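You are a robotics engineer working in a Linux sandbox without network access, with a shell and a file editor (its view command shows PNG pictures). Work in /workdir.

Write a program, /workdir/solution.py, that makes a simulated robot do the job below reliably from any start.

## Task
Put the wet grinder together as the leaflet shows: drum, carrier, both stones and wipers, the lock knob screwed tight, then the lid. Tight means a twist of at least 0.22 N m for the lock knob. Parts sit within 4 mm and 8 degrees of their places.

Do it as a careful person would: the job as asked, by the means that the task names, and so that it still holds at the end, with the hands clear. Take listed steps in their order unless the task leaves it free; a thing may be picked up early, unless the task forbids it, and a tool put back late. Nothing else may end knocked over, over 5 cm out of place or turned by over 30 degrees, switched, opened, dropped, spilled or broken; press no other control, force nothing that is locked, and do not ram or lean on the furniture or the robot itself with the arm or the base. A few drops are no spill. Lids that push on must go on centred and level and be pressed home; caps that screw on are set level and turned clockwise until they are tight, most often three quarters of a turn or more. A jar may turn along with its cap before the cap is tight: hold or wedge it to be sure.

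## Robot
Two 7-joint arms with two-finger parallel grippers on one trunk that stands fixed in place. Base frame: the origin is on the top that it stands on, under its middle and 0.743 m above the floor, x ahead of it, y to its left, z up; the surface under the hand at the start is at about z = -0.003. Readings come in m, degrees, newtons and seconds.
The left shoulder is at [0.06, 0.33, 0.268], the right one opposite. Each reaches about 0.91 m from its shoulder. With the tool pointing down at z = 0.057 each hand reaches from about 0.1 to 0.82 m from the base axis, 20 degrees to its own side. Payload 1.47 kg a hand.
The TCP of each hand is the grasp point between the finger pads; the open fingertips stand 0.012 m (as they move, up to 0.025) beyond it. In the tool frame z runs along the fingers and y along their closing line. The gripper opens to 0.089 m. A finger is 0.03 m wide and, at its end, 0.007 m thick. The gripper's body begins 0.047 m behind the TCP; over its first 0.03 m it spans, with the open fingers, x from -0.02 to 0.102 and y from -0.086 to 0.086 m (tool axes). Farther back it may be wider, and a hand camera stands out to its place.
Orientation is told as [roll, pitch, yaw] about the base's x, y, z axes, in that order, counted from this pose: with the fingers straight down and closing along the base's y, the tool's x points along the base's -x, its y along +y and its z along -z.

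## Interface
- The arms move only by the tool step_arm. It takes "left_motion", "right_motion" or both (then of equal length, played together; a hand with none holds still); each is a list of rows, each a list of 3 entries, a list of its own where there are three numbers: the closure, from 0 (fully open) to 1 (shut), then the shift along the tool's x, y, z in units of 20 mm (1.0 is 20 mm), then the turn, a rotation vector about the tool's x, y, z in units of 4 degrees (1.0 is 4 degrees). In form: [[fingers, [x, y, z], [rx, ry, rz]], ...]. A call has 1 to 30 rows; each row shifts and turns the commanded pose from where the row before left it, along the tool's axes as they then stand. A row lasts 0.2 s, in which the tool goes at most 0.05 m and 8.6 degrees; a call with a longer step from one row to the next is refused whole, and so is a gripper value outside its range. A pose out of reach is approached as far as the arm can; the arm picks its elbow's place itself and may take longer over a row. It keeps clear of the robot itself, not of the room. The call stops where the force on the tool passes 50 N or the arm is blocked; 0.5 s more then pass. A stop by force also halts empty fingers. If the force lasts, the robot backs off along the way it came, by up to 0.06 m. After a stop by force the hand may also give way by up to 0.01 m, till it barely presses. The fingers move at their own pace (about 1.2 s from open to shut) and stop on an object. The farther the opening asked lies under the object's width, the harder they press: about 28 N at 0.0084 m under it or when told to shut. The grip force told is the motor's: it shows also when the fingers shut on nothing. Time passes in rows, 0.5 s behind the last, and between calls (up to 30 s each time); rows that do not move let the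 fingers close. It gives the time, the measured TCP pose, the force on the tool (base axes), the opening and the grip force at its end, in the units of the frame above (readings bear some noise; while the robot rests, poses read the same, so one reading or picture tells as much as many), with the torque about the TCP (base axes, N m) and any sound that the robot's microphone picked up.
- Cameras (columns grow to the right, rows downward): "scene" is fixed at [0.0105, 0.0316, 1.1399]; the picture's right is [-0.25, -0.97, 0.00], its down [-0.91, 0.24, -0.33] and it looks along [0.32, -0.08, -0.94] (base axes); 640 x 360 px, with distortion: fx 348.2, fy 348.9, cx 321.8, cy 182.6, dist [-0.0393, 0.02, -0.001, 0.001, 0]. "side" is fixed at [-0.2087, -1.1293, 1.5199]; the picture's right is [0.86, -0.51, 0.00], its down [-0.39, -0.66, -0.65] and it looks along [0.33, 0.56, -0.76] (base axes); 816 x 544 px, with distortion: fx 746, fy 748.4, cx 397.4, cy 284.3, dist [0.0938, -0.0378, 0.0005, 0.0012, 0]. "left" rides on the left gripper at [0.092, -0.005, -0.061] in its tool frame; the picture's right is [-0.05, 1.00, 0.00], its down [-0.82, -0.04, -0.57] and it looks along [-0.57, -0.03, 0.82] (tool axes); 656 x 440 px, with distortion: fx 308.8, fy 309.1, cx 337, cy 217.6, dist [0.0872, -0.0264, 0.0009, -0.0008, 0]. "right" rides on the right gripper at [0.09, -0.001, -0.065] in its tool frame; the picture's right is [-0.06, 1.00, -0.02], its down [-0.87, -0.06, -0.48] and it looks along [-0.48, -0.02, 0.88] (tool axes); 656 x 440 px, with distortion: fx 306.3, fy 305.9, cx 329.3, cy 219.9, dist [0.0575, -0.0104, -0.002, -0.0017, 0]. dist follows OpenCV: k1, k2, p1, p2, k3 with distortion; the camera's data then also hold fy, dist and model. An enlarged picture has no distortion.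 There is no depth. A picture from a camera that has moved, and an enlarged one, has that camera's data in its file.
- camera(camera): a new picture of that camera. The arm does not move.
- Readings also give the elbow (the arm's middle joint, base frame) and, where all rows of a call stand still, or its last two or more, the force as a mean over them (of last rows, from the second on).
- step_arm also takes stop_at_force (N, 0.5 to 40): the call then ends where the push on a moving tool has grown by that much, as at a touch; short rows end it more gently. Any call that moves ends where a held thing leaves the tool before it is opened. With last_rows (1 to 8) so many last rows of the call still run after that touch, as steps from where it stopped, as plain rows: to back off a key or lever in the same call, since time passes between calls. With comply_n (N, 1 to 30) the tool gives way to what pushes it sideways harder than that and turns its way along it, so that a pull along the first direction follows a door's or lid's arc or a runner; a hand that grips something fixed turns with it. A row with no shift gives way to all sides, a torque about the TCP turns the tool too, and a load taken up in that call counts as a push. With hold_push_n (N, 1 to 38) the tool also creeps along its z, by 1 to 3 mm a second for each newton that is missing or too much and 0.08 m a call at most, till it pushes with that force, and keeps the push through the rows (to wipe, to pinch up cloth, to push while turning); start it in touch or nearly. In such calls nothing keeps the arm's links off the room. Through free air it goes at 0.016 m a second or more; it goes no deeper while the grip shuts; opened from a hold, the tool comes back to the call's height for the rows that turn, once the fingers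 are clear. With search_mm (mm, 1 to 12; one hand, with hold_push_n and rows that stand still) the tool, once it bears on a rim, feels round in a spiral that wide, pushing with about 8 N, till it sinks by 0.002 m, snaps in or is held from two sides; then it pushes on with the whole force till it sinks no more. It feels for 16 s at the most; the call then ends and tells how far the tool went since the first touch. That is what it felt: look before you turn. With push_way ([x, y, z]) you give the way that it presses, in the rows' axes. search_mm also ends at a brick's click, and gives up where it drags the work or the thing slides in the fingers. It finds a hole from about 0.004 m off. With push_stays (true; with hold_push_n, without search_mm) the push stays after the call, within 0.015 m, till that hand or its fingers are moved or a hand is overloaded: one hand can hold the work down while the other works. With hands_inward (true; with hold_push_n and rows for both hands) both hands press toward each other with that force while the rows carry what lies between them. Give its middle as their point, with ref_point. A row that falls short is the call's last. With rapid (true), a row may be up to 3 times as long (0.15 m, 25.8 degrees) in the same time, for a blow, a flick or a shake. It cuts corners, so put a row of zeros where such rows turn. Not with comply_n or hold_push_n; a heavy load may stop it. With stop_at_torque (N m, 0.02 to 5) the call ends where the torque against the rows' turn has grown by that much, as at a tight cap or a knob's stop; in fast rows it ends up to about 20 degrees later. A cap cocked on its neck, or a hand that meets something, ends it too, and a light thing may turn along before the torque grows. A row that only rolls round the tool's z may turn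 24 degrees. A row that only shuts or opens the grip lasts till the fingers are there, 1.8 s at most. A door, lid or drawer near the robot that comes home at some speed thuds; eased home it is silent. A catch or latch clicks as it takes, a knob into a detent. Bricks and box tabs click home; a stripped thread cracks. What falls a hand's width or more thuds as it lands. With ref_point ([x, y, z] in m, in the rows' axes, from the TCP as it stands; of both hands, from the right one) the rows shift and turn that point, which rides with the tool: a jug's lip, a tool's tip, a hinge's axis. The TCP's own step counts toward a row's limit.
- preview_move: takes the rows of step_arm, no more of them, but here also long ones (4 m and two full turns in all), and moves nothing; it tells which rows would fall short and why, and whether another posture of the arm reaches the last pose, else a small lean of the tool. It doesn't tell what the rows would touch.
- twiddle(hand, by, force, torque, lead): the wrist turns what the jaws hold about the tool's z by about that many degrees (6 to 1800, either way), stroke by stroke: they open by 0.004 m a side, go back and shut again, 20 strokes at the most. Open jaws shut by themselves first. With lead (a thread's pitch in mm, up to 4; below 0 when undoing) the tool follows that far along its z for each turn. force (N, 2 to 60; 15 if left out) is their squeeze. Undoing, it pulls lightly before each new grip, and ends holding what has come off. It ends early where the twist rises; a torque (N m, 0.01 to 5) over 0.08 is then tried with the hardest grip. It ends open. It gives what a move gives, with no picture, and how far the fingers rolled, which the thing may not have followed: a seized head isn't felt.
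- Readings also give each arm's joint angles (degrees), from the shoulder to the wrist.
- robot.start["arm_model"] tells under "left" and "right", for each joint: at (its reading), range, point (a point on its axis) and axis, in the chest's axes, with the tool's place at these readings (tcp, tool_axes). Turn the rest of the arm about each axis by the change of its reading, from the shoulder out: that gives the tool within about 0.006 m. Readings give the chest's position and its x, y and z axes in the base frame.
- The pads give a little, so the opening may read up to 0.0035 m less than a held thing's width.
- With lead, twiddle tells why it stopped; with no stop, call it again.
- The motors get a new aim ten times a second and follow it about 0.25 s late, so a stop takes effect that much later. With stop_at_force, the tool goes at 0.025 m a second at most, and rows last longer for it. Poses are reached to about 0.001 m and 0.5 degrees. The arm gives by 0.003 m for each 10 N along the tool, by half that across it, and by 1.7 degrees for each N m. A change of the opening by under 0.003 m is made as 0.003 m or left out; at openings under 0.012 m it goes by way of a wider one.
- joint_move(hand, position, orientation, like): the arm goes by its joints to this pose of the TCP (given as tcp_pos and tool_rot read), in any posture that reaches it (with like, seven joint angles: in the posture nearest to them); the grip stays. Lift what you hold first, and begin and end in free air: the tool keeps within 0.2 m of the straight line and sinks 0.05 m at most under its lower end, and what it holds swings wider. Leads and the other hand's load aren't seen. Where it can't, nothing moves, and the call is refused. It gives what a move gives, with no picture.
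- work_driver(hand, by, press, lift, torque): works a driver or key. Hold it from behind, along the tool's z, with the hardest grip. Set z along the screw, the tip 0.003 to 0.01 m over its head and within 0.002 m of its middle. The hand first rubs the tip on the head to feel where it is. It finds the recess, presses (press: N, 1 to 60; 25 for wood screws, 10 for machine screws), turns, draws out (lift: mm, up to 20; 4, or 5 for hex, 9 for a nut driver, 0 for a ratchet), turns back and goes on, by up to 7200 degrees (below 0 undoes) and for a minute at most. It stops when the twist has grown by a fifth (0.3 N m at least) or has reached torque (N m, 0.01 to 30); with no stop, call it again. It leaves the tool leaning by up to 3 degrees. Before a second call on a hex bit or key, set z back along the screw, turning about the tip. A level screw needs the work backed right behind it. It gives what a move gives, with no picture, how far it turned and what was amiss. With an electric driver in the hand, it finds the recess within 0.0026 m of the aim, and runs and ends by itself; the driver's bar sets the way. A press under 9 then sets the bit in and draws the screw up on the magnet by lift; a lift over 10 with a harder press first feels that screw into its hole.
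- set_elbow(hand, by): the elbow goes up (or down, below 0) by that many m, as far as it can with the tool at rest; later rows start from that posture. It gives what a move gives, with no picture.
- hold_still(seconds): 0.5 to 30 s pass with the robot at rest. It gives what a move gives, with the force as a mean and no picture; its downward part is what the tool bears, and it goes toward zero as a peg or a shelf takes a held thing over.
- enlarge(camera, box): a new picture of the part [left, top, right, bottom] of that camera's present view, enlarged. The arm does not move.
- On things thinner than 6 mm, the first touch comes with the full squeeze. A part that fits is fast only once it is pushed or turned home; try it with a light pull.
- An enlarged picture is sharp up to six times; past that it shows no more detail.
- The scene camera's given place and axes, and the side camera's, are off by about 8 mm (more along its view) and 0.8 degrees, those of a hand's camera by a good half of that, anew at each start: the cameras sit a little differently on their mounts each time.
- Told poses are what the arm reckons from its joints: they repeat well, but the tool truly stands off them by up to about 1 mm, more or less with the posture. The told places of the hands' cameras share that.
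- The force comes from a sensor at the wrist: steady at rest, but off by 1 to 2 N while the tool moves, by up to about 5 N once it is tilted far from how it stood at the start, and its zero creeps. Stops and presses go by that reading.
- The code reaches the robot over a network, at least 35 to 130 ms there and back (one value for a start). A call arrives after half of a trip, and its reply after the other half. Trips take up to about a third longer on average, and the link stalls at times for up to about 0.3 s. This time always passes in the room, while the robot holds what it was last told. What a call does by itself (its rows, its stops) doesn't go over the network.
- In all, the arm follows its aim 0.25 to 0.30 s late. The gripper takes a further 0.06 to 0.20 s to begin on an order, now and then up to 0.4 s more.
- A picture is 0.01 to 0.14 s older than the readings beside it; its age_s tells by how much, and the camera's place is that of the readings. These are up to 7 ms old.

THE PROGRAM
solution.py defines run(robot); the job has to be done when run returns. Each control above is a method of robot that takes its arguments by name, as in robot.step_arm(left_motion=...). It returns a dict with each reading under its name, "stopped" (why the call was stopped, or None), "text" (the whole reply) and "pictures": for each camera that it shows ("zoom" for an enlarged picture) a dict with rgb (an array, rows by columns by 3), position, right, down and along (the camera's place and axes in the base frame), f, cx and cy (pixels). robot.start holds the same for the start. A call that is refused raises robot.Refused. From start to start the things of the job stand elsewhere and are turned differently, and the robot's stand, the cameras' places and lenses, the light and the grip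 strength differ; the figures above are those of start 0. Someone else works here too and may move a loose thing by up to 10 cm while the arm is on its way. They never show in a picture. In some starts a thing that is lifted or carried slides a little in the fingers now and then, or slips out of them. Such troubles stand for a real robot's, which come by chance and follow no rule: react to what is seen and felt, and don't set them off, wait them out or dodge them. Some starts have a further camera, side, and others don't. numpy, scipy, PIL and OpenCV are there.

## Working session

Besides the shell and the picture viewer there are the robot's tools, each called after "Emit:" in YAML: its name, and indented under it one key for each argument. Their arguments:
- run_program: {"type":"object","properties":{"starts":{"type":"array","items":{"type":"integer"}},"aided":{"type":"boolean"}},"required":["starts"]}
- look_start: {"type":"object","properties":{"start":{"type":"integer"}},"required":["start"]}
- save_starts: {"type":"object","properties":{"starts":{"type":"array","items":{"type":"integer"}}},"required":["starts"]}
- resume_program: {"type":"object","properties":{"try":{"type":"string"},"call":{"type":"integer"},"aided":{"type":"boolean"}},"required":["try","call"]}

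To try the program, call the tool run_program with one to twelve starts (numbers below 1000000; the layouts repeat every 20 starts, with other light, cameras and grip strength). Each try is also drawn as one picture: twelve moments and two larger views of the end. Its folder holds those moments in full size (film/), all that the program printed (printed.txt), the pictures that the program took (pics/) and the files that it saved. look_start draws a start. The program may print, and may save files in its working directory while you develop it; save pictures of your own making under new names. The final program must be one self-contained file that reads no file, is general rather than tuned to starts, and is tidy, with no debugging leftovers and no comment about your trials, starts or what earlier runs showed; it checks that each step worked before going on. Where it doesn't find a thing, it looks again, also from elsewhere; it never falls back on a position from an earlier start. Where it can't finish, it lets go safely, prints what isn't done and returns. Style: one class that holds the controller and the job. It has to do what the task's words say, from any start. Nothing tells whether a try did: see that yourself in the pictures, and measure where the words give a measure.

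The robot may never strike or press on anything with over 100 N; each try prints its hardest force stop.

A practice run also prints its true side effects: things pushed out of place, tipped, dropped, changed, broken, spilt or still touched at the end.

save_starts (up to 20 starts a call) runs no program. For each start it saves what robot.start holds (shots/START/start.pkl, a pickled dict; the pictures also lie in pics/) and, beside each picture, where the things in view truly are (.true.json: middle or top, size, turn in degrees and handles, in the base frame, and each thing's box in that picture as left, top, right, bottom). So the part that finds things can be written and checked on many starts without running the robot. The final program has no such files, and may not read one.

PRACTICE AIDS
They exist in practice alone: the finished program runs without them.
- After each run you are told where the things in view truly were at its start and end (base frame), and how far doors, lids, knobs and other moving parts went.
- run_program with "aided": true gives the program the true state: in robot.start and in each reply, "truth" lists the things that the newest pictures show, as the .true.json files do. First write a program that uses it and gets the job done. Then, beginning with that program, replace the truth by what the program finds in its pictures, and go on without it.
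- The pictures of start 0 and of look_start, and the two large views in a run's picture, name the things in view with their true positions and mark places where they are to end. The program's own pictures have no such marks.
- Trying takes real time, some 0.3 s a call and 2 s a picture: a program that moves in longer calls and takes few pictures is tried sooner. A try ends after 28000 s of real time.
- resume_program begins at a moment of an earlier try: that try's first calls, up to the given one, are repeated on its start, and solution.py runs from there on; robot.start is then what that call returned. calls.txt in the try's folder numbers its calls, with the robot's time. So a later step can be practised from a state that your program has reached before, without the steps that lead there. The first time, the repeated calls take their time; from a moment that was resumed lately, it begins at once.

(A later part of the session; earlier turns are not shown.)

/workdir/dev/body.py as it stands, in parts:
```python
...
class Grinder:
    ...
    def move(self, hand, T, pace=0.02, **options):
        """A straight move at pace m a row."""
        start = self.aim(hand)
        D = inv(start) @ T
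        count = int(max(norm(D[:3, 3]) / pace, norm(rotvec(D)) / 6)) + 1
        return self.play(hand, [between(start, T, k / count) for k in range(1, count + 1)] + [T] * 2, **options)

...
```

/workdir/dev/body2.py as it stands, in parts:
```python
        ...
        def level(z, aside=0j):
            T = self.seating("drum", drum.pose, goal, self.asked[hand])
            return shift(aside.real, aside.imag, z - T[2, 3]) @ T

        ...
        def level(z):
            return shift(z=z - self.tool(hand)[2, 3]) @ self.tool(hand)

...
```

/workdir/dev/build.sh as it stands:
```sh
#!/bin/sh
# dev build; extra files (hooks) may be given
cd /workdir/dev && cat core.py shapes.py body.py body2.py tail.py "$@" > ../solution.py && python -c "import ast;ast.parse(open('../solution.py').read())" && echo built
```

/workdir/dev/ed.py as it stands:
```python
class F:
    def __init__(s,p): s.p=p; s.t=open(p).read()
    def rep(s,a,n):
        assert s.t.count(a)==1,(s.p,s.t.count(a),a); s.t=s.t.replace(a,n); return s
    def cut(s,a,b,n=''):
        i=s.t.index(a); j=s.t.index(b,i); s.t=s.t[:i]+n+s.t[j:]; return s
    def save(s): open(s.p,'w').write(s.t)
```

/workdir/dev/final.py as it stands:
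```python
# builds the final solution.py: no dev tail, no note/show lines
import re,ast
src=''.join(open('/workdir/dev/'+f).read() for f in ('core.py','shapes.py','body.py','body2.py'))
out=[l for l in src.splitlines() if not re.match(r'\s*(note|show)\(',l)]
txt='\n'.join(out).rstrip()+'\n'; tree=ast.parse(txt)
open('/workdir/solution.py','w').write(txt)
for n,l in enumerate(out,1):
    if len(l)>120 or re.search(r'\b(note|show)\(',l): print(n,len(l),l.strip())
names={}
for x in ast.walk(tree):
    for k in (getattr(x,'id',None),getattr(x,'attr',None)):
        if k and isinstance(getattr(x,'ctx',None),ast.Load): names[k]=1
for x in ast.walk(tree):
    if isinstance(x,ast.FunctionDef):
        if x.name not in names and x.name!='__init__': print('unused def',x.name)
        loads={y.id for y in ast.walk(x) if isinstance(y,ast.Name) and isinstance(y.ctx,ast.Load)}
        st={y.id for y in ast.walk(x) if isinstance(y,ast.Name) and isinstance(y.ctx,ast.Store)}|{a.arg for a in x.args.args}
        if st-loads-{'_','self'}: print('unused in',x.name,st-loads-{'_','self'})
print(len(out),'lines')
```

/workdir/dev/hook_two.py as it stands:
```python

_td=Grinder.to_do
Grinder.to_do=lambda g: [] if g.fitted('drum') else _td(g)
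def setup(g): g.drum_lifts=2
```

Emit:
run_program:
  starts: [517,417,617,503,501,509,607,508]
  aided: true

```text
start 517: the program ran to its end; ended at 358 s after 156 calls; force stops 0; side effects: none; picture: runs/055_start517/film.png
truly, at the start (base frame, m): wet grinder base middle [0.466, 0.095, 0.092], turned -114.0 degrees; grinder drum middle [0.566, 0.344, 0.052], turned -109.0 degrees; roller carrier middle [0.191, -0.121, 0.038], turned -101.0 degrees; roller stone middle [0.361, 0.431, 0.031], turned 165.0 degrees; roller stone middle [0.338, 0.344, 0.031], turned 165.0 degrees; batter wiper middle [0.394, 0.554, 0.052], turned 75.0 degrees; batter wiper middle [0.385, 0.519, 0.052], turned 69.0 degrees; grinder lid middle [0.419, -0.206, 0.019], turned -108.0 degrees; lock knob middle [0.129, -0.231, 0.006], turned -97.0 degrees; roller holder middle [0.364, 0.443, 0.014], turned -105.0 degrees
truly, at the end (base frame, m): wet grinder base middle [0.466, 0.095, 0.092], turned -114.0 degrees; grinder drum middle [0.409, 0.121, 0.132], turned -108.0 degrees; roller carrier middle [0.191, -0.121, 0.038], turned -101.0 degrees; roller stone middle [0.361, 0.431, 0.031], turned 165.0 degrees; roller stone middle [0.338, 0.344, 0.031], turned 165.0 degrees; batter wiper middle [0.394, 0.554, 0.052], turned 75.0 degrees; batter wiper middle [0.385, 0.519, 0.052], turned 69.0 degrees; grinder lid middle [0.419, -0.206, 0.019], turned -108.0 degrees; lock knob middle [0.129, -0.231, 0.006], turned -97.0 degrees; roller holder middle [0.364, 0.443, 0.014], turned -105.0 degrees
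The grinder is assembled.

start 417: the program ran to its end; ended at 623 s after 280 calls; force stops 0; side effects: none; picture: runs/055_start417/film.png
truly, at the start (base frame, m): wet grinder base middle [0.466, 0.095, 0.092], turned -114.0 degrees; grinder drum middle [0.566, 0.344, 0.052], turned -109.0 degrees; roller carrier middle [0.191, -0.121, 0.038], turned -101.0 degrees; roller stone middle [0.361, 0.431, 0.031], turned 165.0 degrees; roller stone middle [0.338, 0.344, 0.031], turned 165.0 degrees; batter wiper middle [0.394, 0.554, 0.052], turned 75.0 degrees; batter wiper middle [0.385, 0.519, 0.052], turned 69.0 degrees; grinder lid middle [0.419, -0.206, 0.019], turned -108.0 degrees; lock knob middle [0.129, -0.231, 0.006], turned -97.0 degrees; roller holder middle [0.364, 0.443, 0.014], turned -105.0 degrees; wet grinder leaflet middle [0.617, -0.321, 0.123], turned -103.0 degrees
truly, at the end (base frame, m): wet grinder base middle [0.464, 0.094, 0.092], turned -113.0 degrees; grinder drum middle [0.407, 0.119, 0.132], turned -103.0 degrees; roller carrier middle [0.191, -0.121, 0.038], turned -101.0 degrees; roller stone middle [0.361, 0.431, 0.031], turned 165.0 degrees; roller stone middle [0.338, 0.344, 0.031], turned 165.0 degrees; batter wiper middle [0.394, 0.554, 0.052], turned 75.0 degrees; batter wiper middle [0.385, 0.519, 0.052], turned 69.0 degrees; grinder lid middle [0.419, -0.206, 0.019], turned -108.0 degrees; lock knob middle [0.129, -0.231, 0.006], turned -97.0 degrees; roller holder middle [0.364, 0.443, 0.014], turned -105.0 degrees
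Trying again: two hands did not get the drum onto the shaft
The grinder is assembled.

start 617: the program ran to its end; ended at 609 s after 271 calls; force stops 0; side effects: none; picture: runs/055_start617/film.png
truly, at the start (base frame, m): wet grinder base middle [0.466, 0.095, 0.092], turned -114.0 degrees; grinder drum middle [0.566, 0.344, 0.052], turned -109.0 degrees; roller carrier middle [0.191, -0.121, 0.038], turned -101.0 degrees; roller stone middle [0.361, 0.431, 0.031], turned 165.0 degrees; roller stone middle [0.338, 0.344, 0.031], turned 165.0 degrees; batter wiper middle [0.394, 0.554, 0.052], turned 75.0 degrees; batter wiper middle [0.385, 0.519, 0.052], turned 69.0 degrees; grinder lid middle [0.419, -0.206, 0.019], turned -108.0 degrees; lock knob middle [0.129, -0.231, 0.006], turned -97.0 degrees; roller holder middle [0.364, 0.443, 0.014], turned -105.0 degrees; wet grinder leaflet middle [0.617, -0.321, 0.123], turned -103.0 degrees
truly, at the end (base frame, m): wet grinder base middle [0.465, 0.095, 0.092], turned -114.0 degrees; grinder drum middle [0.408, 0.121, 0.132], turned -102.0 degrees; roller carrier middle [0.191, -0.121, 0.038], turned -101.0 degrees; roller stone middle [0.361, 0.431, 0.031], turned 165.0 degrees; roller stone middle [0.338, 0.344, 0.031], turned 165.0 degrees; batter wiper middle [0.394, 0.554, 0.052], turned 75.0 degrees; batter wiper middle [0.385, 0.519, 0.052], turned 69.0 degrees; grinder lid middle [0.419, -0.206, 0.019], turned -108.0 degrees; lock knob middle [0.129, -0.231, 0.006], turned -97.0 degrees; roller holder middle [0.364, 0.443, 0.014], turned -105.0 degrees
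Trying again: two hands did not get the drum onto the shaft
The grinder is assembled.

start 503: the program ran to its end; ended at 518 s after 233 calls; force stops 0; side effects: none; picture: runs/055_start503/film.png
truly, at the start (base frame, m): wet grinder base middle [0.42, 0.089, 0.091], turned -98.0 degrees; grinder drum middle [0.532, 0.357, 0.052], turned -111.0 degrees; roller carrier middle [0.204, -0.152, 0.038], turned -84.0 degrees; roller stone middle [0.341, 0.409, 0.032], turned 169.0 degrees; roller stone middle [0.324, 0.323, 0.032], turned 169.0 degrees; batter wiper middle [0.349, 0.514, 0.052], turned 88.0 degrees; batter wiper middle [0.355, 0.479, 0.052], turned 79.0 degrees; grinder lid middle [0.444, -0.285, 0.02], turned -103.0 degrees; lock knob middle [0.219, -0.295, 0.007], turned -102.0 degrees; roller holder middle [0.343, 0.421, 0.015], turned -101.0 degrees
truly, at the end (base frame, m): wet grinder base middle [0.419, 0.087, 0.091], turned -97.0 degrees; grinder drum middle [0.359, 0.095, 0.13], turned -121.0 degrees; roller carrier middle [0.204, -0.152, 0.038], turned -84.0 degrees; roller stone middle [0.341, 0.409, 0.032], turned 169.0 degrees; roller stone middle [0.324, 0.323, 0.032], turned 169.0 degrees; batter wiper middle [0.349, 0.514, 0.052], turned 88.0 degrees; batter wiper middle [0.355, 0.479, 0.052], turned 79.0 degrees; grinder lid middle [0.444, -0.285, 0.02], turned -103.0 degrees; lock knob middle [0.219, -0.295, 0.007], turned -102.0 degrees; roller holder middle [0.343, 0.421, 0.015], turned -101.0 degrees
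Trying again: two hands did not get the drum onto the shaft
The grinder is assembled.

start 501: the program ran to its end; ended at 398 s after 180 calls; force stops 0; side effects: none; picture: runs/055_start501/film.png
truly, at the start (base frame, m): wet grinder base middle [0.439, 0.082, 0.088], turned -91.0 degrees; grinder drum middle [0.487, 0.317, 0.048], turned -107.0 degrees; roller carrier middle [0.279, -0.202, 0.034], turned -85.0 degrees; roller stone middle [0.209, 0.309, 0.027], turned 178.0 degrees; roller stone middle [0.207, 0.219, 0.027], turned 178.0 degrees; batter wiper middle [0.213, 0.434, 0.048], turned -92.0 degrees; batter wiper middle [0.212, 0.381, 0.048], turned 88.0 degrees; grinder lid middle [0.484, -0.262, 0.015], turned -104.0 degrees; lock knob middle [0.261, -0.321, 0.002], turned -104.0 degrees; roller holder middle [0.21, 0.321, 0.01], turned -92.0 degrees
truly, at the end (base frame, m): wet grinder base middle [0.439, 0.082, 0.088], turned -91.0 degrees; grinder drum middle [0.377, 0.083, 0.127], turned -110.0 degrees; roller carrier middle [0.279, -0.202, 0.034], turned -85.0 degrees; roller stone middle [0.209, 0.309, 0.027], turned 178.0 degrees; roller stone middle [0.207, 0.219, 0.027], turned 178.0 degrees; batter wiper middle [0.213, 0.434, 0.048], turned -92.0 degrees; batter wiper middle [0.212, 0.381, 0.048], turned 88.0 degrees; grinder lid middle [0.484, -0.262, 0.015], turned -104.0 degrees; lock knob middle [0.261, -0.321, 0.002], turned -104.0 degrees; roller holder middle [0.21, 0.321, 0.01], turned -92.0 degrees
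The grinder is assembled.

start 509: the program ran to its end; ended at 366 s after 160 calls; force stops 0; side effects: none; picture: runs/055_start509/film.png
truly, at the start (base frame, m): wet grinder base middle [0.363, 0.052, 0.092], turned -115.0 degrees; grinder drum middle [0.55, 0.273, 0.051], turned -93.0 degrees; roller carrier middle [0.223, -0.173, 0.037], turned -104.0 degrees; roller stone middle [0.317, 0.364, 0.03], turned -174.0 degrees; roller stone middle [0.327, 0.273, 0.03], turned -174.0 degrees; batter wiper middle [0.289, 0.507, 0.051], turned 99.0 degrees; batter wiper middle [0.29, 0.459, 0.051], turned 94.0 degrees; grinder lid middle [0.402, -0.285, 0.017], turned -106.0 degrees; lock knob middle [0.207, -0.327, 0.004], turned -73.0 degrees; roller holder middle [0.316, 0.377, 0.012], turned -84.0 degrees
truly, at the end (base frame, m): wet grinder base middle [0.363, 0.052, 0.092], turned -115.0 degrees; grinder drum middle [0.305, 0.078, 0.133], turned -91.0 degrees; roller carrier middle [0.223, -0.173, 0.037], turned -104.0 degrees; roller stone middle [0.317, 0.364, 0.03], turned -174.0 degrees; roller stone middle [0.327, 0.273, 0.03], turned -174.0 degrees; batter wiper middle [0.289, 0.507, 0.051], turned 99.0 degrees; batter wiper middle [0.29, 0.459, 0.051], turned 94.0 degrees; grinder lid middle [0.402, -0.285, 0.017], turned -106.0 degrees; lock knob middle [0.207, -0.327, 0.004], turned -73.0 degrees; roller holder middle [0.316, 0.377, 0.012], turned -84.0 degrees
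The grinder is assembled.

start 607: the program ran to its end; ended at 772 s after 318 calls; force stops 0; side effects: none; picture: runs/055_start607/film.png
truly, at the start (base frame, m): wet grinder base middle [0.424, -0.251, 0.093], turned -92.0 degrees; grinder drum middle [0.425, 0.011, 0.052], turned -101.0 degrees; roller carrier middle [0.39, -0.489, 0.038], turned -61.0 degrees; roller stone middle [0.178, 0.037, 0.031], turned -169.0 degrees; roller stone middle [0.195, -0.053, 0.032], turned -172.0 degrees; batter wiper middle [0.141, 0.14, 0.052], turned 103.0 degrees; batter wiper middle [0.164, 0.11, 0.052], turned -82.0 degrees; grinder lid middle [0.582, -0.545, 0.019], turned -82.0 degrees; lock knob middle [0.386, -0.665, 0.005], turned -73.0 degrees; roller holder middle [0.176, 0.049, 0.013], turned -79.0 degrees
truly, at the end (base frame, m): wet grinder base middle [0.424, -0.251, 0.093], turned -92.0 degrees; grinder drum middle [0.361, -0.25, 0.133], turned -100.0 degrees; roller carrier middle [0.39, -0.489, 0.038], turned -61.0 degrees; roller stone middle [0.178, 0.037, 0.031], turned -169.0 degrees; roller stone middle [0.195, -0.053, 0.032], turned -172.0 degrees; batter wiper middle [0.141, 0.14, 0.052], turned 103.0 degrees; batter wiper middle [0.164, 0.11, 0.052], turned -82.0 degrees; grinder lid middle [0.582, -0.545, 0.019], turned -82.0 degrees; lock knob middle [0.386, -0.665, 0.005], turned -73.0 degrees
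Trying again: two hands did not get the drum onto the shaft
Trying again: the drum slipped out of the fingers
The grinder is assembled.

start 508: the program ran to its end; ended at 461 s after 194 calls; force stops 0; side effects: none; picture: runs/055_start508/film.png
truly, at the start (base frame, m): wet grinder base middle [0.497, -0.218, 0.088], turned -72.0 degrees; grinder drum middle [0.492, 0.061, 0.049], turned -74.0 degrees; roller carrier middle [0.374, -0.542, 0.035], turned -74.0 degrees; roller stone middle [0.21, 0.031, 0.028], turned -166.0 degrees; roller stone middle [0.231, -0.055, 0.028], turned -166.0 degrees; batter wiper middle [0.161, 0.162, 0.048], turned 100.0 degrees; batter wiper middle [0.167, 0.112, 0.048], turned 120.0 degrees; grinder lid middle [0.588, -0.538, 0.016], turned -66.0 degrees; lock knob middle [0.461, -0.655, 0.003], turned -55.0 degrees; roller holder middle [0.207, 0.043, 0.011], turned -76.0 degrees
truly, at the end (base frame, m): wet grinder base middle [0.497, -0.218, 0.088], turned -72.0 degrees; grinder drum middle [0.439, -0.237, 0.128], turned -75.0 degrees; roller carrier middle [0.374, -0.542, 0.035], turned -74.0 degrees; roller stone middle [0.21, 0.031, 0.028], turned -166.0 degrees; roller stone middle [0.231, -0.055, 0.028], turned -166.0 degrees; batter wiper middle [0.161, 0.162, 0.048], turned 100.0 degrees; batter wiper middle [0.167, 0.112, 0.048], turned 120.0 degrees; grinder lid middle [0.588, -0.538, 0.016], turned -66.0 degrees; lock knob middle [0.461, -0.655, 0.003], turned -55.0 degrees
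The grinder is assembled.
```

```bash
cd /workdir; cp dev/final_v3.py solution.py; for s in 417 617 503 517; do echo "=== $s"; awk '/== install drum/{f=1} f' runs/055_start$s/log.txt | grep -v -i "found\|seed\|survey" | cut -c1-170 | head -34; done
```

```text
=== 417
[117] == install drum try 1 cpu 23
[118] wall grips 4.8456 [array([  0.52,  12.06,   0.1 , 162.94,  -5.28, -17.21]), array([  0.76,  49.71,   0.1 , 125.29, -36.73, -25.99])]
[126] v009 measure drum share 0.77 [-0.44  0.07 -0.39  0.   -0.    0.23]
[131] pinched [(5.6, [-1.2, -2.2, 1.8]), (6.8, [2.6, 5.6, 0.3])]
[135] v010 hold drum share 0.75 [-0.54  0.43 -0.91 -0.34 -0.35 -0.49]
[137] threaded 0 [-0.19 -0.13 75.74] [(4.8, [0.5, -2.1, -4.3]), (6.8, [2.1, 3.1, -5.4])]
[139] threaded 1 [-0.58 -0.06 37.94] [(4.8, [1.8, -0.5, -5.4]), (6.8, [5.4, 5.0, -8.1])]
[141] threaded 2 [-1.99 -0.01 40.38] [(4.8, [-1.2, 0.4, -4.5]), (6.8, [5.8, 5.9, -7.6])]
[143] threaded 3 [-1.91 -0.3  40.96] [(4.8, [-3.7, -1.6, -4.7]), (6.8, [2.9, 2.9, -6.1])]
[145] threaded 4 [-0.92 -0.3  42.57] [(4.8, [-3.3, -1.3, -3.8]), (6.8, [4.5, 5.7, -7.2])]
[147] threaded 5 [-1.85 -0.08 43.11] [(4.8, [-2.0, -1.8, -4.8]), (6.8, [2.6, 3.1, -5.8])]
[149] threaded 6 [-0.44  0.34 26.54] [(4.8, [1.7, -3.8, -5.5]), (6.8, [6.0, 3.8, -7.5])]
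[151] threaded 7 [-1.04 -0.06 27.03] [(4.8, [-1.0, 0.5, -4.2]), (6.8, [4.6, 3.6, -6.2])]
[153] threaded 8 [-0.99 -0.95  9.89] [(4.8, [-3.9, -1.0, -4.3]), (6.8, [2.4, 2.6, -6.2])]
[155] threaded 9 [ 0.53 -0.08  8.44] [(4.8, [-1.8, -2.1, -2.3]), (6.8, [4.8, 3.6, -4.4])]
[157] threaded 10 [ 0.86 -0.46  8.71] [(4.8, [-1.7, -2.5, -5.3]), (6.8, [3.9, 3.6, -6.5])]
[159] threaded 11 [0.48 1.3  6.82] [(4.8, [-1.0, -2.9, -2.9]), (6.8, [3.8, 2.5, -3.3])]
[161] threaded 12 [ 0.4  -0.49  7.91] [(4.8, [-0.8, -2.9, -4.9]), (6.8, [3.5, 3.6, -5.3])]
[163] threaded 13 [ 0.21 -0.57  6.53] [(4.8, [-2.0, -2.9, -1.4]), (6.8, [3.0, 4.1, -3.1])]
[165] threaded 14 [-0.19  0.4   7.06] [(4.8, [-1.1, -1.3, -0.9]), (6.8, [1.5, 2.3, -3.3])]
[167] threaded 15 [ 0.04 -1.25  7.16] [(4.8, [0.2, -0.7, -3.7]), (6.8, [1.9, 3.2, -6.1])]
[173] MISHAP two hands did not get the drum onto the shaft
[182] guess wiper False 4.5701 0.918 0.01 [385.15 519.02  98.79] 0.254
[182] guess wiper False 3.5981 0.6755 0.01 [385.24 518.82 104.06] 1.4034
[182] guess wiper False 3.5655 0.5824 0.01 [384.95 518.26 104.18] 0.637
[189] guess wiper False 3.3243 0.915 0.01 [394.15 554.19  99.19] 0.3212
[189] guess wiper False 2.7164 0.3632 0.01 [390.99 556.28 107.61] 0.8976
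[189] guess wiper False 2.4248 0.2574 0.01 [390.8  555.81 108.56] 0.9494
[196] guess stone False 18.6199 0.8527 0.01 [338.38 343.8   31.76] 0.3609
[196] guess stone False 15.8851 0.3521 0.009 [336.83 343.86  29.1 ] 0.0092
[196] guess stone False 15.0804 0.3734 0.01 [339.74 343.98  35.88] 2.4404
[203] guess stone False 18.4874 0.8888 0.01 [362.18 431.26  31.78] 0.1974
[203] guess stone False 15.7625 0.8858 0.01 [362.19 431.26  31.78] 0.1299
[203] guess stone False 15.3021 0.8919 0.01 [362.17 431.26  31.79] 0.2439
=== 617
[115] == install drum try 1 cpu 23
[116] wall grips 4.832 [array([  0.52,  12.13,   0.1 , 162.87,  -5.3 , -17.2 ]), array([  0.76,  49.78,   0.1 , 125.22, -36.76, -25.95])]
[123] v009 measure drum share 0.64 [-0.28 -0.88  0.06 -0.04  0.03 -0.25]
[128] pinched [(5.8, [-3.6, -3.6, 1.1]), (6.7, [3.6, 6.4, 0.4])]
[132] v010 hold drum share 0.72 [ 2.46  0.04 -0.09 -0.29  0.03 -0.64]
[134] threaded 0 [ 2.37  0.69 89.19] [(5.8, [0.2, -2.7, -6.6]), (6.4, [3.7, 4.5, -6.8])]
[136] threaded 1 [-0.7   0.56 77.86] [(5.1000000000000005, [0.4, -3.1, -6.2]), (6.4, [3.0, 3.7, -6.4])]
[138] threaded 2 [-0.81  0.53 72.88] [(5.1000000000000005, [-1.6, -2.9, -5.2]), (6.7, [4.3, 8.6, -7.9])]
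[140] threaded 3 [-0.15 -0.62 58.9 ] [(5.1000000000000005, [-2.2, -2.4, -5.7]), (6.7, [4.0, 5.2, -5.9])]
[142] threaded 4 [ 0.45 -0.35 47.35] [(5.8, [-0.9, -3.8, -5.7]), (6.7, [7.6, 9.5, -7.0])]
[144] threaded 5 [ 0.1  -0.4  44.79] [(5.8, [-1.3, -3.2, -6.4]), (6.7, [3.9, 5.0, -5.3])]
[146] threaded 6 [ 0.38  0.24 33.33] [(5.1000000000000005, [-1.4, -5.2, -5.5]), (6.7, [5.9, 5.4, -5.1])]
[148] threaded 7 [ 0.56  0.3  32.27] [(5.1000000000000005, [1.9, -3.1, -6.7]), (6.7, [4.4, 3.9, -5.3])]
[150] threaded 8 [ 0.74 -0.8  24.78] [(5.8, [0.7, -3.0, -5.5]), (6.7, [5.6, 6.0, -6.4])]
[152] threaded 9 [ 0.67  0.05 23.07] [(5.1000000000000005, [2.8, -3.7, -6.5]), (6.7, [3.6, 3.8, -6.0])]
[154] threaded 10 [ 0.44  0.03 22.82] [(5.1000000000000005, [2.9, -3.1, -6.2]), (6.7, [3.4, 3.6, -5.4])]
[156] threaded 11 [ 0.54  0.51 22.35] [(5.1000000000000005, [3.2, -4.3, -7.4]), (6.7, [5.9, 4.8, -5.6])]
[158] threaded 12 [-0.24 -0.14 22.14] [(5.1000000000000005, [3.7, -4.1, -7.6]), (6.7, [3.6, 3.3, -5.5])]
[160] threaded 13 [-0.78 -0.8  15.66] [(5.1000000000000005, [-0.7, -4.7, -6.6]), (6.7, [3.4, 6.5, -6.2])]
[162] threaded 14 [-0.1   0.76 14.47] [(5.1000000000000005, [0.6, -2.5, -5.7]), (6.7, [2.7, 3.3, -6.3])]
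[164] threaded 15 [ 0.21  0.42 15.58] [(5.1000000000000005, [0.1, 3.1, -5.4]), (6.4, [2.1, 2.4, -4.5])]
[170] MISHAP two hands did not get the drum onto the shaft
[179] guess wiper False 5.1962 0.8529 0.01 [384.97 519.01  99.7 ] 0.313
[179] guess wiper False 4.07 0.5797 0.01 [384.8  518.87 103.7 ] 2.1912
[179] guess wiper False 4.0165 0.8529 0.01 [384.97 519.01  99.65] 0.3141
[186] guess wiper False 3.8723 0.7074 0.01 [393.43 554.29  98.7 ] 2.7509
[186] guess wiper False 3.0914 0.351 0.01 [390.88 557.13 107.71] 0.4736
[186] guess wiper False 2.8595 0.3274 0.01 [389.01 551.11 107.95] 1.0791
[194] guess stone False 18.3538 0.8104 0.01 [339.12 344.48  31.94] 0.2259
[194] guess stone False 15.9648 0.2996 0.0062 [338.42 346.23  26.2 ] 1.4614
[194] guess stone False 15.4534 0.2642 0.01 [338.76 343.84  33.29] 0.2627
[201] guess stone False 18.5465 0.8151 0.01 [361.98 431.52  32.  ] 0.2692
[201] guess stone False 15.8955 0.361 0.0076 [359.79 430.24  27.47] 1.0573
[201] guess stone False 15.6494 0.247 0.01 [361.57 431.68  34.15] 0.5778
=== 503
[116] == install drum try 1 cpu 25
[117] wall grips 3.7287 [array([  0.49,  14.45,   0.1 , 165.55,  -2.25,  -8.72]), array([  0.75,  52.01,   0.1 , 127.99, -35.47, -27.7 ])]
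[125] v009 measure drum share 0.69 [-0.86 -0.23 -0.16  0.01 -0.02  0.19]
[131] pinched [(5.6, [-3.7, -1.6, 0.6]), (7.1000000000000005, [5.8, 3.9, 0.1])]
[132] STOP in row 27 (left hand): the held thing left the tool; the commanded pose is now the measured one
[137] MISHAP two hands did not get the drum onto the shaft
[146] guess wiper False 4.2896 0.9648 0.01 [355.26 479.58  96.69] 0.2809
[146] guess wiper False 3.5206 0.4493 0.01 [355.48 478.6  105.46] 2.7212
[146] guess wiper False 3.0775 0.9598 0.01 [355.27 479.58  96.72] 0.313
[153] guess wiper False 3.9252 0.8864 0.01 [349.44 514.06  96.04] 0.1102
[153] guess wiper False 3.0316 0.4788 0.01 [347.   520.26  96.52] 1.9548
[153] guess wiper False 2.9252 0.8558 0.01 [349.46 514.04  96.09] 0.0946
[160] guess stone False 15.801 0.7642 0.01 [341.44 409.1   31.95] 0.5492
[160] guess stone False 13.3222 0.3622 0.01 [341.1  409.46  32.79] 0.8993
[160] guess stone False 13.1579 0.2643 0.0043 [343.22 409.55  24.01] 0.0191
[167] guess stone False 15.6938 0.7871 0.01 [324.62 322.98  31.78] 0.4946
[167] guess stone False 13.1302 0.3003 0.01 [323.63 327.06  33.09] 3.469
[167] guess stone False 12.8791 0.4061 0.01 [324.22 322.35  33.33] 1.1918
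[177] guess knob False 6.4855 0.901 -0.0008 [ 220.36 -294.85   -5.91] 0.4197
[177] guess knob False 6.4196 0.901 -0.0008 [ 220.35 -294.85   -5.88] 0.4572
[184] guess carrier False 13.0026 0.8308 -0.0002 [ 204.7  -152.03   -5.3 ] 0.0677
[184] guess carrier False 5.561 0.0 -0.0049 [ 183.27 -160.51   -5.57] 3.7921
[184] guess carrier False 5.2637 0.1967 0.0047 [ 192.7  -144.86    0.5 ] 1.3728
[191] guess lid False 7.1483 0.8947 -0.0007 [ 444.97 -285.28   -5.51] 0.2333
[198] guess drum False 14.8408 0.7141 -0.0005 [526.76 349.7   -5.32] 0.2261
[198] == install drum try 2 cpu 31
[200] plan drum left puts 0.2651 23.8178 39.8178 [ 0.47  2.42  0.07 89.81  0.    0.  ]
[203] v018 measure drum share 0.74 [-1.   -0.24 -0.17  0.11 -0.06  0.29]
[205] descended None [-0.19  0.07  0.8 ] [104.2, -58.1, -96.6, 123.5, -65.5, 68.1, -46.5]
[207] felt tube 21.9
[210] felt tube 23.6
[213] felt tube 23.6
[217] grip 21.9 23.8178 27.6 [0.2, -0.9, 0.0]
[218] v019 hold drum share 0.62 [-0.07  0.09  0.06 -0.05 -0.02 -0.  ]
=== 517
[113] == install drum try 1 cpu 23
[114] wall grips 4.8013 [array([  0.52,  12.06,   0.1 , 162.94,  -5.28, -17.21]), array([  0.76,  49.74,   0.1 , 125.26, -36.75, -25.97])]
[121] v009 measure drum share 0.75 [-0.33  0.22 -0.1  -0.11 -0.13  0.06]
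[126] pinched [(5.6, [-2.2, -3.4, 1.0]), (6.8, [1.9, 4.1, 2.1])]
[130] v010 hold drum share 0.70 [-0.02  1.29 -1.01 -0.4  -0.4  -0.32]
[132] threaded 0 [ 0.58  0.91 90.13] [(5.6, [0.2, -4.1, -6.2]), (6.8, [1.8, 3.5, -4.7])]
[134] threaded 1 [-1.39  0.96 81.19] [(5.6, [-0.1, -3.7, -4.7]), (6.8, [1.9, 3.4, -5.1])]
[136] threaded 2 [-0.49  0.22 78.67] [(5.6, [-4.4, -1.9, 0.6]), (6.8, [0.5, 2.5, 1.2])]
[138] threaded 3 [-0.13 -0.22 73.81] [(5.6, [-3.2, -4.7, -6.1]), (6.8, [2.9, 4.4, -5.4])]
[140] threaded 4 [ 1.03 -0.42 15.73] [(5.6, [0.1, -2.9, -6.4]), (6.8, [4.0, 2.9, -4.4])]
[142] threaded 5 [ 1.4  -0.77  3.2 ] [(5.6, [-2.4, -1.0, -3.3]), (6.8, [3.2, 3.2, 0.6])]
[154] guess drum False 22.1556 0.7519 0 [409.38 120.87  74.28] 0.1456
[156] real 325.5788 cpu 25.7221
```

```bash
cd /workdir/dev; grep -n "def draw_nearer" -A 84 body2.py
```

```text
349:    def draw_nearer(self, drum):
350-        """Slides the drum over the table, by its tube, towards the arm that does not reach it."""
351-        out = max((at - drum.pose[:3, 3] for at in self.shoulder.values()), key=norm)
352-        steps = (shift(*rot([0, 0, heading(out) + yaw]) @ [0.04, 0, 0]) for yaw in sorted(range(-60, 61, 10), key=abs))
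353-        body = shift(z=0.016) @ drum.pose @ sized(self.scale)
354-        step = next((step for step in steps if self.apart(MODELS["drum"], step @ body, drum, 0.02) > 0.015), None)
355-        hold = None if step is None else self.plan([drum])[1]
356-        if hold is None:
357-            raise RuntimeError("the drum is out of reach for two hands")
358-        self.pick(drum, hold)
359-        self.move(hold.hand, shift(z=0.002) @ step @ self.tool(hold.hand), 0.003, stop_at_force=20)
360-        self.let_go(drum)
361-        self.drum_lifts += 1
362-
363-    def heave(self, drum):
364-        """Carries the drum onto the shaft with both hands on its wall; if that fails, sets it back."""
365-        over = self.seats("drum")[0][2, 3] + self.mm(PLACES["drum"].entry) + 0.015
366-        grips = self.wall_grips(drum, over)
367-        if grips is None:
368-            return self.draw_nearer(drum)
369-        hand = min(SIDES, key=lambda arm: grips[arm][2, 2])
370-        for arm, go in ((OTHER[hand], self.travel), (hand, self.sweep)):
371-            self.grip(arm, WALL.gap)
372-            go(arm, shift(z=0.06) @ drum.pose @ grips[arm])
373-        self.confirm(hand, drum)
374-        for arm in SIDES:
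375-            self.settle(arm, shift(z=0.06) @ drum.pose @ grips[arm])
376-        start, rise = drum.pose @ grips[hand], shift(z=over - drum.pose[2, 3])
377-        self.helper = inv(grips[hand]) @ grips[OTHER[hand]]
378-        drum.hand, drum.hold, drum.pose = hand, WALL, inv(grips[hand])
379-        try:
380-            if self.move(hand, start, 0.004, stop_at_force=5):
381-                raise RuntimeError("the fingers missed the drum")
382-            self.grip(hand, 0)
383-            self.stay(hand, 2)
384-            note("pinched", [(self.gap(arm), self.now[arm + "_contact_force"]) for arm in SIDES])
385-            if any(abs(self.gap(arm) - WALL.width) > 4 for arm in SIDES):
386-                raise RuntimeError("the fingers missed the drum")
387-            if self.move(hand, rise @ start, 0.008) or not self.thread_drum(drum):
388-                self.move(hand, shift(*(start - self.tool(hand))[:2, 3]) @ self.tool(hand), 0.01, stop_at_force=15)
389-                self.move(hand, start, 0.004, stop_at_force=5)
390-                raise RuntimeError("two hands did not get the drum onto the shaft")
391-        finally:
392-            self.let_go(drum)
393-            self.helper = None
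394-
395-    def thread_drum(self, drum):
396-        """Brings the drum over the shaft and feels round till it sinks; if it does not, lifts it clear again."""
397-        hand, goal, top = drum.hand, self.seats("drum")[0], self.tool(drum.hand)[2, 3]
398-
399-        def level(z, aside=0j):
400-            T = self.seating("drum", drum.pose, goal, self.asked[hand])
401-            return shift(aside.real, aside.imag, z - T[2, 3]) @ T
402-
403-        if self.move(hand, level(top), 0.01):
404-            return False
405-        views = [self.look(arm, self.corners(drum)) for arm in SIDES]
406-        T, share = self.refine(drum, views, self.where(drum), [2, 2, 2, 1, 1, 1], 5)
407-        show(self, views, drum, T, "hold", share)
408-        if share < 0.55:
409-            return False
410-        drum.pose = inv(self.tool(hand)) @ T
411-        height, bottom = top, (goal @ inv(drum.pose))[2, 3]
412-        for step in range(16):
413-            aside = 0.0006 * np.sqrt(step) * np.exp(2.4j * step)
414-            self.move(hand, level(height, aside), 0.002)
415-            self.move(hand, level(bottom - 0.003, aside), 0.002, stop_at_force=4)
416-            note("threaded", step, (self.where(drum) - goal)[:3, 3] * 1000, [(self.gap(arm), self.now[arm + "_contact_force"]) for arm in SIDES])
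417-            height = self.tool(hand)[2, 3] + 0.003
418-            if height < bottom + 0.008:
419-                return True
420-        self.move(hand, level(top), 0.005, stop_at_force=30)
421-        return False
422-
423-    def let_go(self, thing):
424-        """Opens, draws back and forgets the thing, which may settle anyhow."""
425-        hand, thing.home = thing.hand, self.where(thing)
426-        self.forget(thing)
427-        self.grip(hand, thing.hold.gap)
428-        self.move(hand, self.hover(self.tool(hand)), 0.008)
429-
430-    def set_down(self, thing):
431-        rest = self.reachable(thing, thing.hold, self.rests)
432-        T = rest.tool if rest else thing.hold.tool
433-        note("set down", thing.kind, rest and rest.cost, tilt(thing.kind, T @ thing.pose), self.polar(thing.hand, T))
```

```bash
cd /workdir/dev; python - <<'EOF'
from ed import F
F('body2.py').rep('''            self.move(hand, level(bottom - 0.003, aside), 0.002, stop_at_force=4)
''','''            self.move(hand, level(bottom - 0.003, aside), 0.002, stop_at_force=4 if height > top - 0.05 else 9)
''').rep('''            if height < bottom + 0.008:
''','''            if height < bottom + 0.013:
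''').rep('''        """Brings the drum over the shaft and feels round till it sinks; if it does not, lifts it clear again."""
''','''        """Brings the drum over the shaft and feels round till it sinks; if it does not, lifts it clear again.

        Well down the shaft it may be pushed harder, since nothing but friction holds it up there.
        """
''').save()
EOF
./build.sh hook_two.py
```

```text
built
```

Emit:
run_program:
  starts: [417,617,517,203,214,508]
  aided: true

```text
start 417: the program ran to its end; ended at 351 s after 152 calls; force stops 0; side effects: none; picture: runs/056_start417/film.png
truly, at the start (base frame, m): wet grinder base middle [0.466, 0.095, 0.092], turned -114.0 degrees; grinder drum middle [0.566, 0.344, 0.052], turned -109.0 degrees; roller carrier middle [0.191, -0.121, 0.038], turned -101.0 degrees; roller stone middle [0.361, 0.431, 0.031], turned 165.0 degrees; roller stone middle [0.338, 0.344, 0.031], turned 165.0 degrees; batter wiper middle [0.394, 0.554, 0.052], turned 75.0 degrees; batter wiper middle [0.385, 0.519, 0.052], turned 69.0 degrees; grinder lid middle [0.419, -0.206, 0.019], turned -108.0 degrees; lock knob middle [0.129, -0.231, 0.006], turned -97.0 degrees; roller holder middle [0.364, 0.443, 0.014], turned -105.0 degrees; wet grinder leaflet middle [0.617, -0.321, 0.123], turned -103.0 degrees
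truly, at the end (base frame, m): wet grinder base middle [0.466, 0.095, 0.092], turned -114.0 degrees; grinder drum middle [0.408, 0.121, 0.132], turned -108.0 degrees; roller carrier middle [0.191, -0.121, 0.038], turned -101.0 degrees; roller stone middle [0.361, 0.431, 0.031], turned 165.0 degrees; roller stone middle [0.338, 0.344, 0.031], turned 165.0 degrees; batter wiper middle [0.394, 0.554, 0.052], turned 75.0 degrees; batter wiper middle [0.385, 0.519, 0.052], turned 69.0 degrees; grinder lid middle [0.419, -0.206, 0.019], turned -108.0 degrees; lock knob middle [0.129, -0.231, 0.006], turned -97.0 degrees; roller holder middle [0.364, 0.443, 0.014], turned -105.0 degrees
The grinder is assembled.

start 617: the program ran to its end; ended at 364 s after 157 calls; force stops 0; side effects: none; picture: runs/056_start617/film.png
truly, at the start (base frame, m): wet grinder base middle [0.466, 0.095, 0.092], turned -114.0 degrees; grinder drum middle [0.566, 0.344, 0.052], turned -109.0 degrees; roller carrier middle [0.191, -0.121, 0.038], turned -101.0 degrees; roller stone middle [0.361, 0.431, 0.031], turned 165.0 degrees; roller stone middle [0.338, 0.344, 0.031], turned 165.0 degrees; batter wiper middle [0.394, 0.554, 0.052], turned 75.0 degrees; batter wiper middle [0.385, 0.519, 0.052], turned 69.0 degrees; grinder lid middle [0.419, -0.206, 0.019], turned -108.0 degrees; lock knob middle [0.129, -0.231, 0.006], turned -97.0 degrees; roller holder middle [0.364, 0.443, 0.014], turned -105.0 degrees; wet grinder leaflet middle [0.617, -0.321, 0.123], turned -103.0 degrees
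truly, at the end (base frame, m): wet grinder base middle [0.466, 0.095, 0.092], turned -114.0 degrees; grinder drum middle [0.409, 0.12, 0.132], turned -107.0 degrees; roller carrier middle [0.191, -0.121, 0.038], turned -101.0 degrees; roller stone middle [0.361, 0.431, 0.031], turned 165.0 degrees; roller stone middle [0.338, 0.344, 0.031], turned 165.0 degrees; batter wiper middle [0.394, 0.554, 0.052], turned 75.0 degrees; batter wiper middle [0.385, 0.519, 0.052], turned 69.0 degrees; grinder lid middle [0.419, -0.206, 0.019], turned -108.0 degrees; lock knob middle [0.129, -0.231, 0.006], turned -97.0 degrees; roller holder middle [0.364, 0.443, 0.014], turned -105.0 degrees
The grinder is assembled.

start 517: the program ran to its end; ended at 344 s after 150 calls; force stops 0; side effects: none; picture: runs/056_start517/film.png
truly, at the start (base frame, m): wet grinder base middle [0.466, 0.095, 0.092], turned -114.0 degrees; grinder drum middle [0.566, 0.344, 0.052], turned -109.0 degrees; roller carrier middle [0.191, -0.121, 0.038], turned -101.0 degrees; roller stone middle [0.361, 0.431, 0.031], turned 165.0 degrees; roller stone middle [0.338, 0.344, 0.031], turned 165.0 degrees; batter wiper middle [0.394, 0.554, 0.052], turned 75.0 degrees; batter wiper middle [0.385, 0.519, 0.052], turned 69.0 degrees; grinder lid middle [0.419, -0.206, 0.019], turned -108.0 degrees; lock knob middle [0.129, -0.231, 0.006], turned -97.0 degrees; roller holder middle [0.364, 0.443, 0.014], turned -105.0 degrees
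truly, at the end (base frame, m): wet grinder base middle [0.466, 0.095, 0.092], turned -114.0 degrees; grinder drum middle [0.408, 0.121, 0.132], turned -108.0 degrees; roller carrier middle [0.191, -0.121, 0.038], turned -101.0 degrees; roller stone middle [0.361, 0.431, 0.031], turned 165.0 degrees; roller stone middle [0.338, 0.344, 0.031], turned 165.0 degrees; batter wiper middle [0.394, 0.554, 0.052], turned 75.0 degrees; batter wiper middle [0.385, 0.519, 0.052], turned 69.0 degrees; grinder lid middle [0.419, -0.206, 0.019], turned -108.0 degrees; lock knob middle [0.129, -0.231, 0.006], turned -97.0 degrees; roller holder middle [0.364, 0.443, 0.014], turned -105.0 degrees
The grinder is assembled.

start 203: the program ran to its end; ended at 369 s after 160 calls; force stops 0; side effects: none; picture: runs/056_start203/film.png
truly, at the start (base frame, m): wet grinder base middle [0.42, 0.089, 0.091], turned -98.0 degrees; grinder drum middle [0.532, 0.357, 0.052], turned -111.0 degrees; roller carrier middle [0.204, -0.152, 0.038], turned -84.0 degrees; roller stone middle [0.341, 0.409, 0.032], turned 169.0 degrees; roller stone middle [0.324, 0.323, 0.032], turned 169.0 degrees; batter wiper middle [0.349, 0.514, 0.052], turned 88.0 degrees; batter wiper middle [0.355, 0.479, 0.052], turned 79.0 degrees; grinder lid middle [0.444, -0.285, 0.02], turned -103.0 degrees; lock knob middle [0.219, -0.295, 0.007], turned -102.0 degrees; wet grinder leaflet middle [0.668, -0.283, 0.132], turned -99.0 degrees; roller holder middle [0.343, 0.421, 0.015], turned -101.0 degrees
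truly, at the end (base frame, m): wet grinder base middle [0.42, 0.089, 0.091], turned -98.0 degrees; grinder drum middle [0.359, 0.098, 0.13], turned -111.0 degrees; roller carrier middle [0.204, -0.152, 0.038], turned -84.0 degrees; roller stone middle [0.341, 0.409, 0.032], turned 169.0 degrees; roller stone middle [0.324, 0.323, 0.032], turned 169.0 degrees; batter wiper middle [0.349, 0.514, 0.052], turned 88.0 degrees; batter wiper middle [0.355, 0.479, 0.052], turned 79.0 degrees; grinder lid middle [0.444, -0.285, 0.02], turned -103.0 degrees; lock knob middle [0.219, -0.295, 0.007], turned -102.0 degrees; roller holder middle [0.343, 0.421, 0.015], turned -101.0 degrees
The grinder is assembled.

start 214: the program ran to its end; ended at 620 s after 275 calls; force stops 0; side effects: none; picture: runs/056_start214/film.png
truly, at the start (base frame, m): wet grinder base middle [0.394, 0.084, 0.083], turned -79.0 degrees; grinder drum middle [0.475, 0.372, 0.047], turned -103.0 degrees; roller carrier middle [0.269, -0.183, 0.034], turned -76.0 degrees; roller stone middle [0.294, 0.358, 0.028], turned -166.0 degrees; roller stone middle [0.313, 0.279, 0.028], turned -170.0 degrees; batter wiper middle [0.267, 0.47, 0.046], turned 104.0 degrees; batter wiper middle [0.278, 0.423, 0.046], turned 104.0 degrees; grinder lid middle [0.481, -0.183, 0.016], turned -70.0 degrees; lock knob middle [0.418, -0.35, 0.004], turned -94.0 degrees; roller holder middle [0.291, 0.369, 0.012], turned -76.0 degrees; wet grinder leaflet middle [0.732, -0.19, 0.133], turned -80.0 degrees
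truly, at the end (base frame, m): wet grinder base middle [0.392, 0.082, 0.083], turned -78.0 degrees; grinder drum middle [0.337, 0.07, 0.119], turned -89.0 degrees; roller carrier middle [0.269, -0.183, 0.034], turned -76.0 degrees; roller stone middle [0.294, 0.358, 0.028], turned -166.0 degrees; roller stone middle [0.313, 0.279, 0.028], turned -170.0 degrees; batter wiper middle [0.267, 0.47, 0.046], turned 104.0 degrees; batter wiper middle [0.278, 0.423, 0.046], turned 104.0 degrees; grinder lid middle [0.481, -0.183, 0.016], turned -70.0 degrees; lock knob middle [0.418, -0.35, 0.004], turned -94.0 degrees; roller holder middle [0.291, 0.369, 0.012], turned -76.0 degrees
Trying again: two hands did not get the drum onto the shaft
The grinder is assembled.

start 508: the program ran to its end; ended at 436 s after 185 calls; force stops 0; side effects: none; picture: runs/056_start508/film.png
truly, at the start (base frame, m): wet grinder base middle [0.497, -0.218, 0.088], turned -72.0 degrees; grinder drum middle [0.492, 0.061, 0.049], turned -74.0 degrees; roller carrier middle [0.374, -0.542, 0.035], turned -74.0 degrees; roller stone middle [0.21, 0.031, 0.028], turned -166.0 degrees; roller stone middle [0.231, -0.055, 0.028], turned -166.0 degrees; batter wiper middle [0.161, 0.162, 0.048], turned 100.0 degrees; batter wiper middle [0.167, 0.112, 0.048], turned 120.0 degrees; grinder lid middle [0.588, -0.538, 0.016], turned -66.0 degrees; lock knob middle [0.461, -0.655, 0.003], turned -55.0 degrees; roller holder middle [0.207, 0.043, 0.011], turned -76.0 degrees
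truly, at the end (base frame, m): wet grinder base middle [0.497, -0.218, 0.088], turned -72.0 degrees; grinder drum middle [0.439, -0.237, 0.128], turned -74.0 degrees; roller carrier middle [0.374, -0.542, 0.035], turned -74.0 degrees; roller stone middle [0.21, 0.031, 0.028], turned -166.0 degrees; roller stone middle [0.231, -0.055, 0.028], turned -166.0 degrees; batter wiper middle [0.161, 0.162, 0.048], turned 100.0 degrees; batter wiper middle [0.167, 0.112, 0.048], turned 120.0 degrees; grinder lid middle [0.588, -0.538, 0.016], turned -66.0 degrees; lock knob middle [0.461, -0.655, 0.003], turned -55.0 degrees
The grinder is assembled.
```

```bash
cd /workdir; cp dev/final_v3.py solution.py; for s in 417 617 517 203 214 508; do echo "=== $s"; grep "threaded\|MISHAP\|STOP\|SOUND\|pinched\|plan drum\|wall grips" runs/056_start$s/log.txt | cut -c1-130 | head -14; done
```

```text
=== 417
[118] wall grips 4.8306 [array([  0.52,  12.05,   0.1 , 162.95,  -5.28, -17.21]), array([  0.76,  49.73,   0.1 , 125.27, -36.74, -
[131] pinched [(5.6, [-1.6, -2.2, 1.5]), (6.8, [1.4, 4.8, 2.2])]
[139] threaded 0 [1.34 0.42 0.78] [(5.6, [-1.1, -2.6, -2.2]), (6.8, [-1.4, 3.1, 1.0])]
=== 617
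[112] wall grips 4.8253 [array([  0.52,  12.11,   0.1 , 162.89,  -5.3 , -17.2 ]), array([  0.76,  49.78,   0.1 , 125.22, -36.76, -
[128] pinched [(5.8, [-4.1, -4.3, 2.5]), (7.0, [4.0, 7.7, -1.0])]
[134] threaded 0 [ 1.73  0.79 78.83] [(5.8, [-1.3, -0.6, 0.3]), (6.4, [0.8, 1.8, -0.7])]
[136] threaded 1 [ 0.88  0.8  78.35] [(5.8, [-0.7, -2.4, -1.0]), (6.7, [0.4, 2.2, -0.1])]
[138] threaded 2 [-1.61  0.46 74.22] [(5.8, [1.2, -3.5, -6.0]), (6.7, [1.8, 4.8, -6.5])]
[140] threaded 3 [-0.83  0.22 65.76] [(5.8, [1.1, -2.8, -4.3]), (6.7, [4.9, 8.1, -9.3])]
[142] threaded 4 [ 0.35  0.17 10.16] [(5.8, [2.5, -1.2, -5.0]), (6.7, [3.2, 5.4, -6.7])]
[144] threaded 5 [ 1.99 -1.17  2.83] [(5.8, [-3.5, -0.5, 1.0]), (6.7, [3.4, 6.1, 3.4])]
=== 517
[115] wall grips 4.8034 [array([  0.52,  12.05,   0.1 , 162.95,  -5.28, -17.21]), array([  0.76,  49.74,   0.1 , 125.26, -36.74, -
[128] pinched [(6.0, [-2.3, -2.8, 0.7]), (8.0, [1.4, 3.5, 1.6])]
[135] threaded 0 [-0.03 -0.63 12.98] [(6.0, [1.3, -3.9, -5.7]), (6.5, [2.1, 3.1, -6.6])]
[137] threaded 1 [0.08 0.42 0.  ] [(6.0, [-0.3, -9.0, -1.3]), (7.1000000000000005, [5.4, 2.8, 1.4])]
=== 203
[127] wall grips 3.6444 [array([  0.49,  14.33,   0.1 , 165.67,  -2.23,  -8.72]), array([  0.75,  52.  ,   0.1 , 128.  , -35.46, -
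[139] pinched [(5.8, [-2.8, -2.3, 1.8]), (7.2, [3.7, 5.5, 0.6])]
[148] threaded 0 [ 0.24 -0.34  1.15] [(5.8, [-1.3, -2.4, 0.8]), (6.8, [1.0, 2.2, -3.7])]
=== 214
[120] wall grips 2.0593 [array([  0.41,  17.7 ,   0.09, 177.3 ,   0.  ,   0.  ]), array([  0.75,  55.03,   0.09, 139.97, -28.94, -
[133] pinched [(4.0, [-3.0, -2.0, 1.0]), (6.5, [2.4, 5.0, 0.1])]
[140] threaded 0 [-0.56 -0.59 81.87] [(3.6, [-2.0, -0.6, -5.4]), (6.5, [1.1, 2.4, -4.4])]
[142] threaded 1 [-1.02 -0.42 82.57] [(4.0, [-1.8, -1.1, -4.6]), (6.5, [3.4, 6.3, -6.1])]
[144] threaded 2 [-1.17 -1.87 85.32] [(3.6, [-2.0, 1.2, -2.5]), (6.5, [2.2, 3.1, -4.0])]
[146] threaded 3 [-1.29 -0.55 78.22] [(3.6, [-2.6, -0.9, -5.3]), (6.5, [2.4, 3.2, -4.8])]
[148] threaded 4 [-1.62 -0.92 80.18] [(3.6, [-2.5, -2.7, -5.3]), (6.5, [2.0, 3.5, -3.9])]
[150] threaded 5 [-0.73 -0.91 82.07] [(3.6, [-3.7, -3.7, -5.7]), (6.5, [2.1, 5.3, -4.1])]
[152] threaded 6 [-1.46 -1.15 80.73] [(3.6, [-2.3, -1.5, -5.5]), (6.5, [1.3, 2.9, -4.2])]
[154] threaded 7 [-1.51 -1.04 83.02] [(3.6, [-3.5, -0.6, -2.6]), (6.5, [2.6, 6.2, -5.6])]
[156] threaded 8 [-0.43 -1.78 85.23] [(3.6, [-2.7, 1.9, -2.6]), (6.5, [1.0, 4.0, -4.6])]
[158] threaded 9 [-1.78 -0.91 81.68] [(3.6, [-2.1, -1.2, -4.3]), (6.5, [3.1, 5.9, -5.9])]
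[160] threaded 10 [-1.62 -1.71 84.82] [(3.6, [-2.1, 1.5, -2.9]), (6.5, [1.3, 4.3, -4.4])]
[162] threaded 11 [-1.22 -0.61 82.77] [(3.6, [-2.6, -2.8, -4.8]), (6.5, [0.8, 3.7, -3.7])]
=== 508
[154] wall grips 1.252 [array([  0.46, -22.23,   0.1 , 207.23,   0.  ,   0.  ]), array([  0.53,  34.08,   0.1 , 150.92,   0.  ,   
[164] pinched [(3.9, [0.0, 0.4, 0.1]), (3.9, [-0.1, -2.4, 0.3])]
[173] threaded 0 [0.43 0.62 1.09] [(3.9, [0.1, 0.8, -6.1]), (3.9, [-1.0, -0.8, -5.2])]
```

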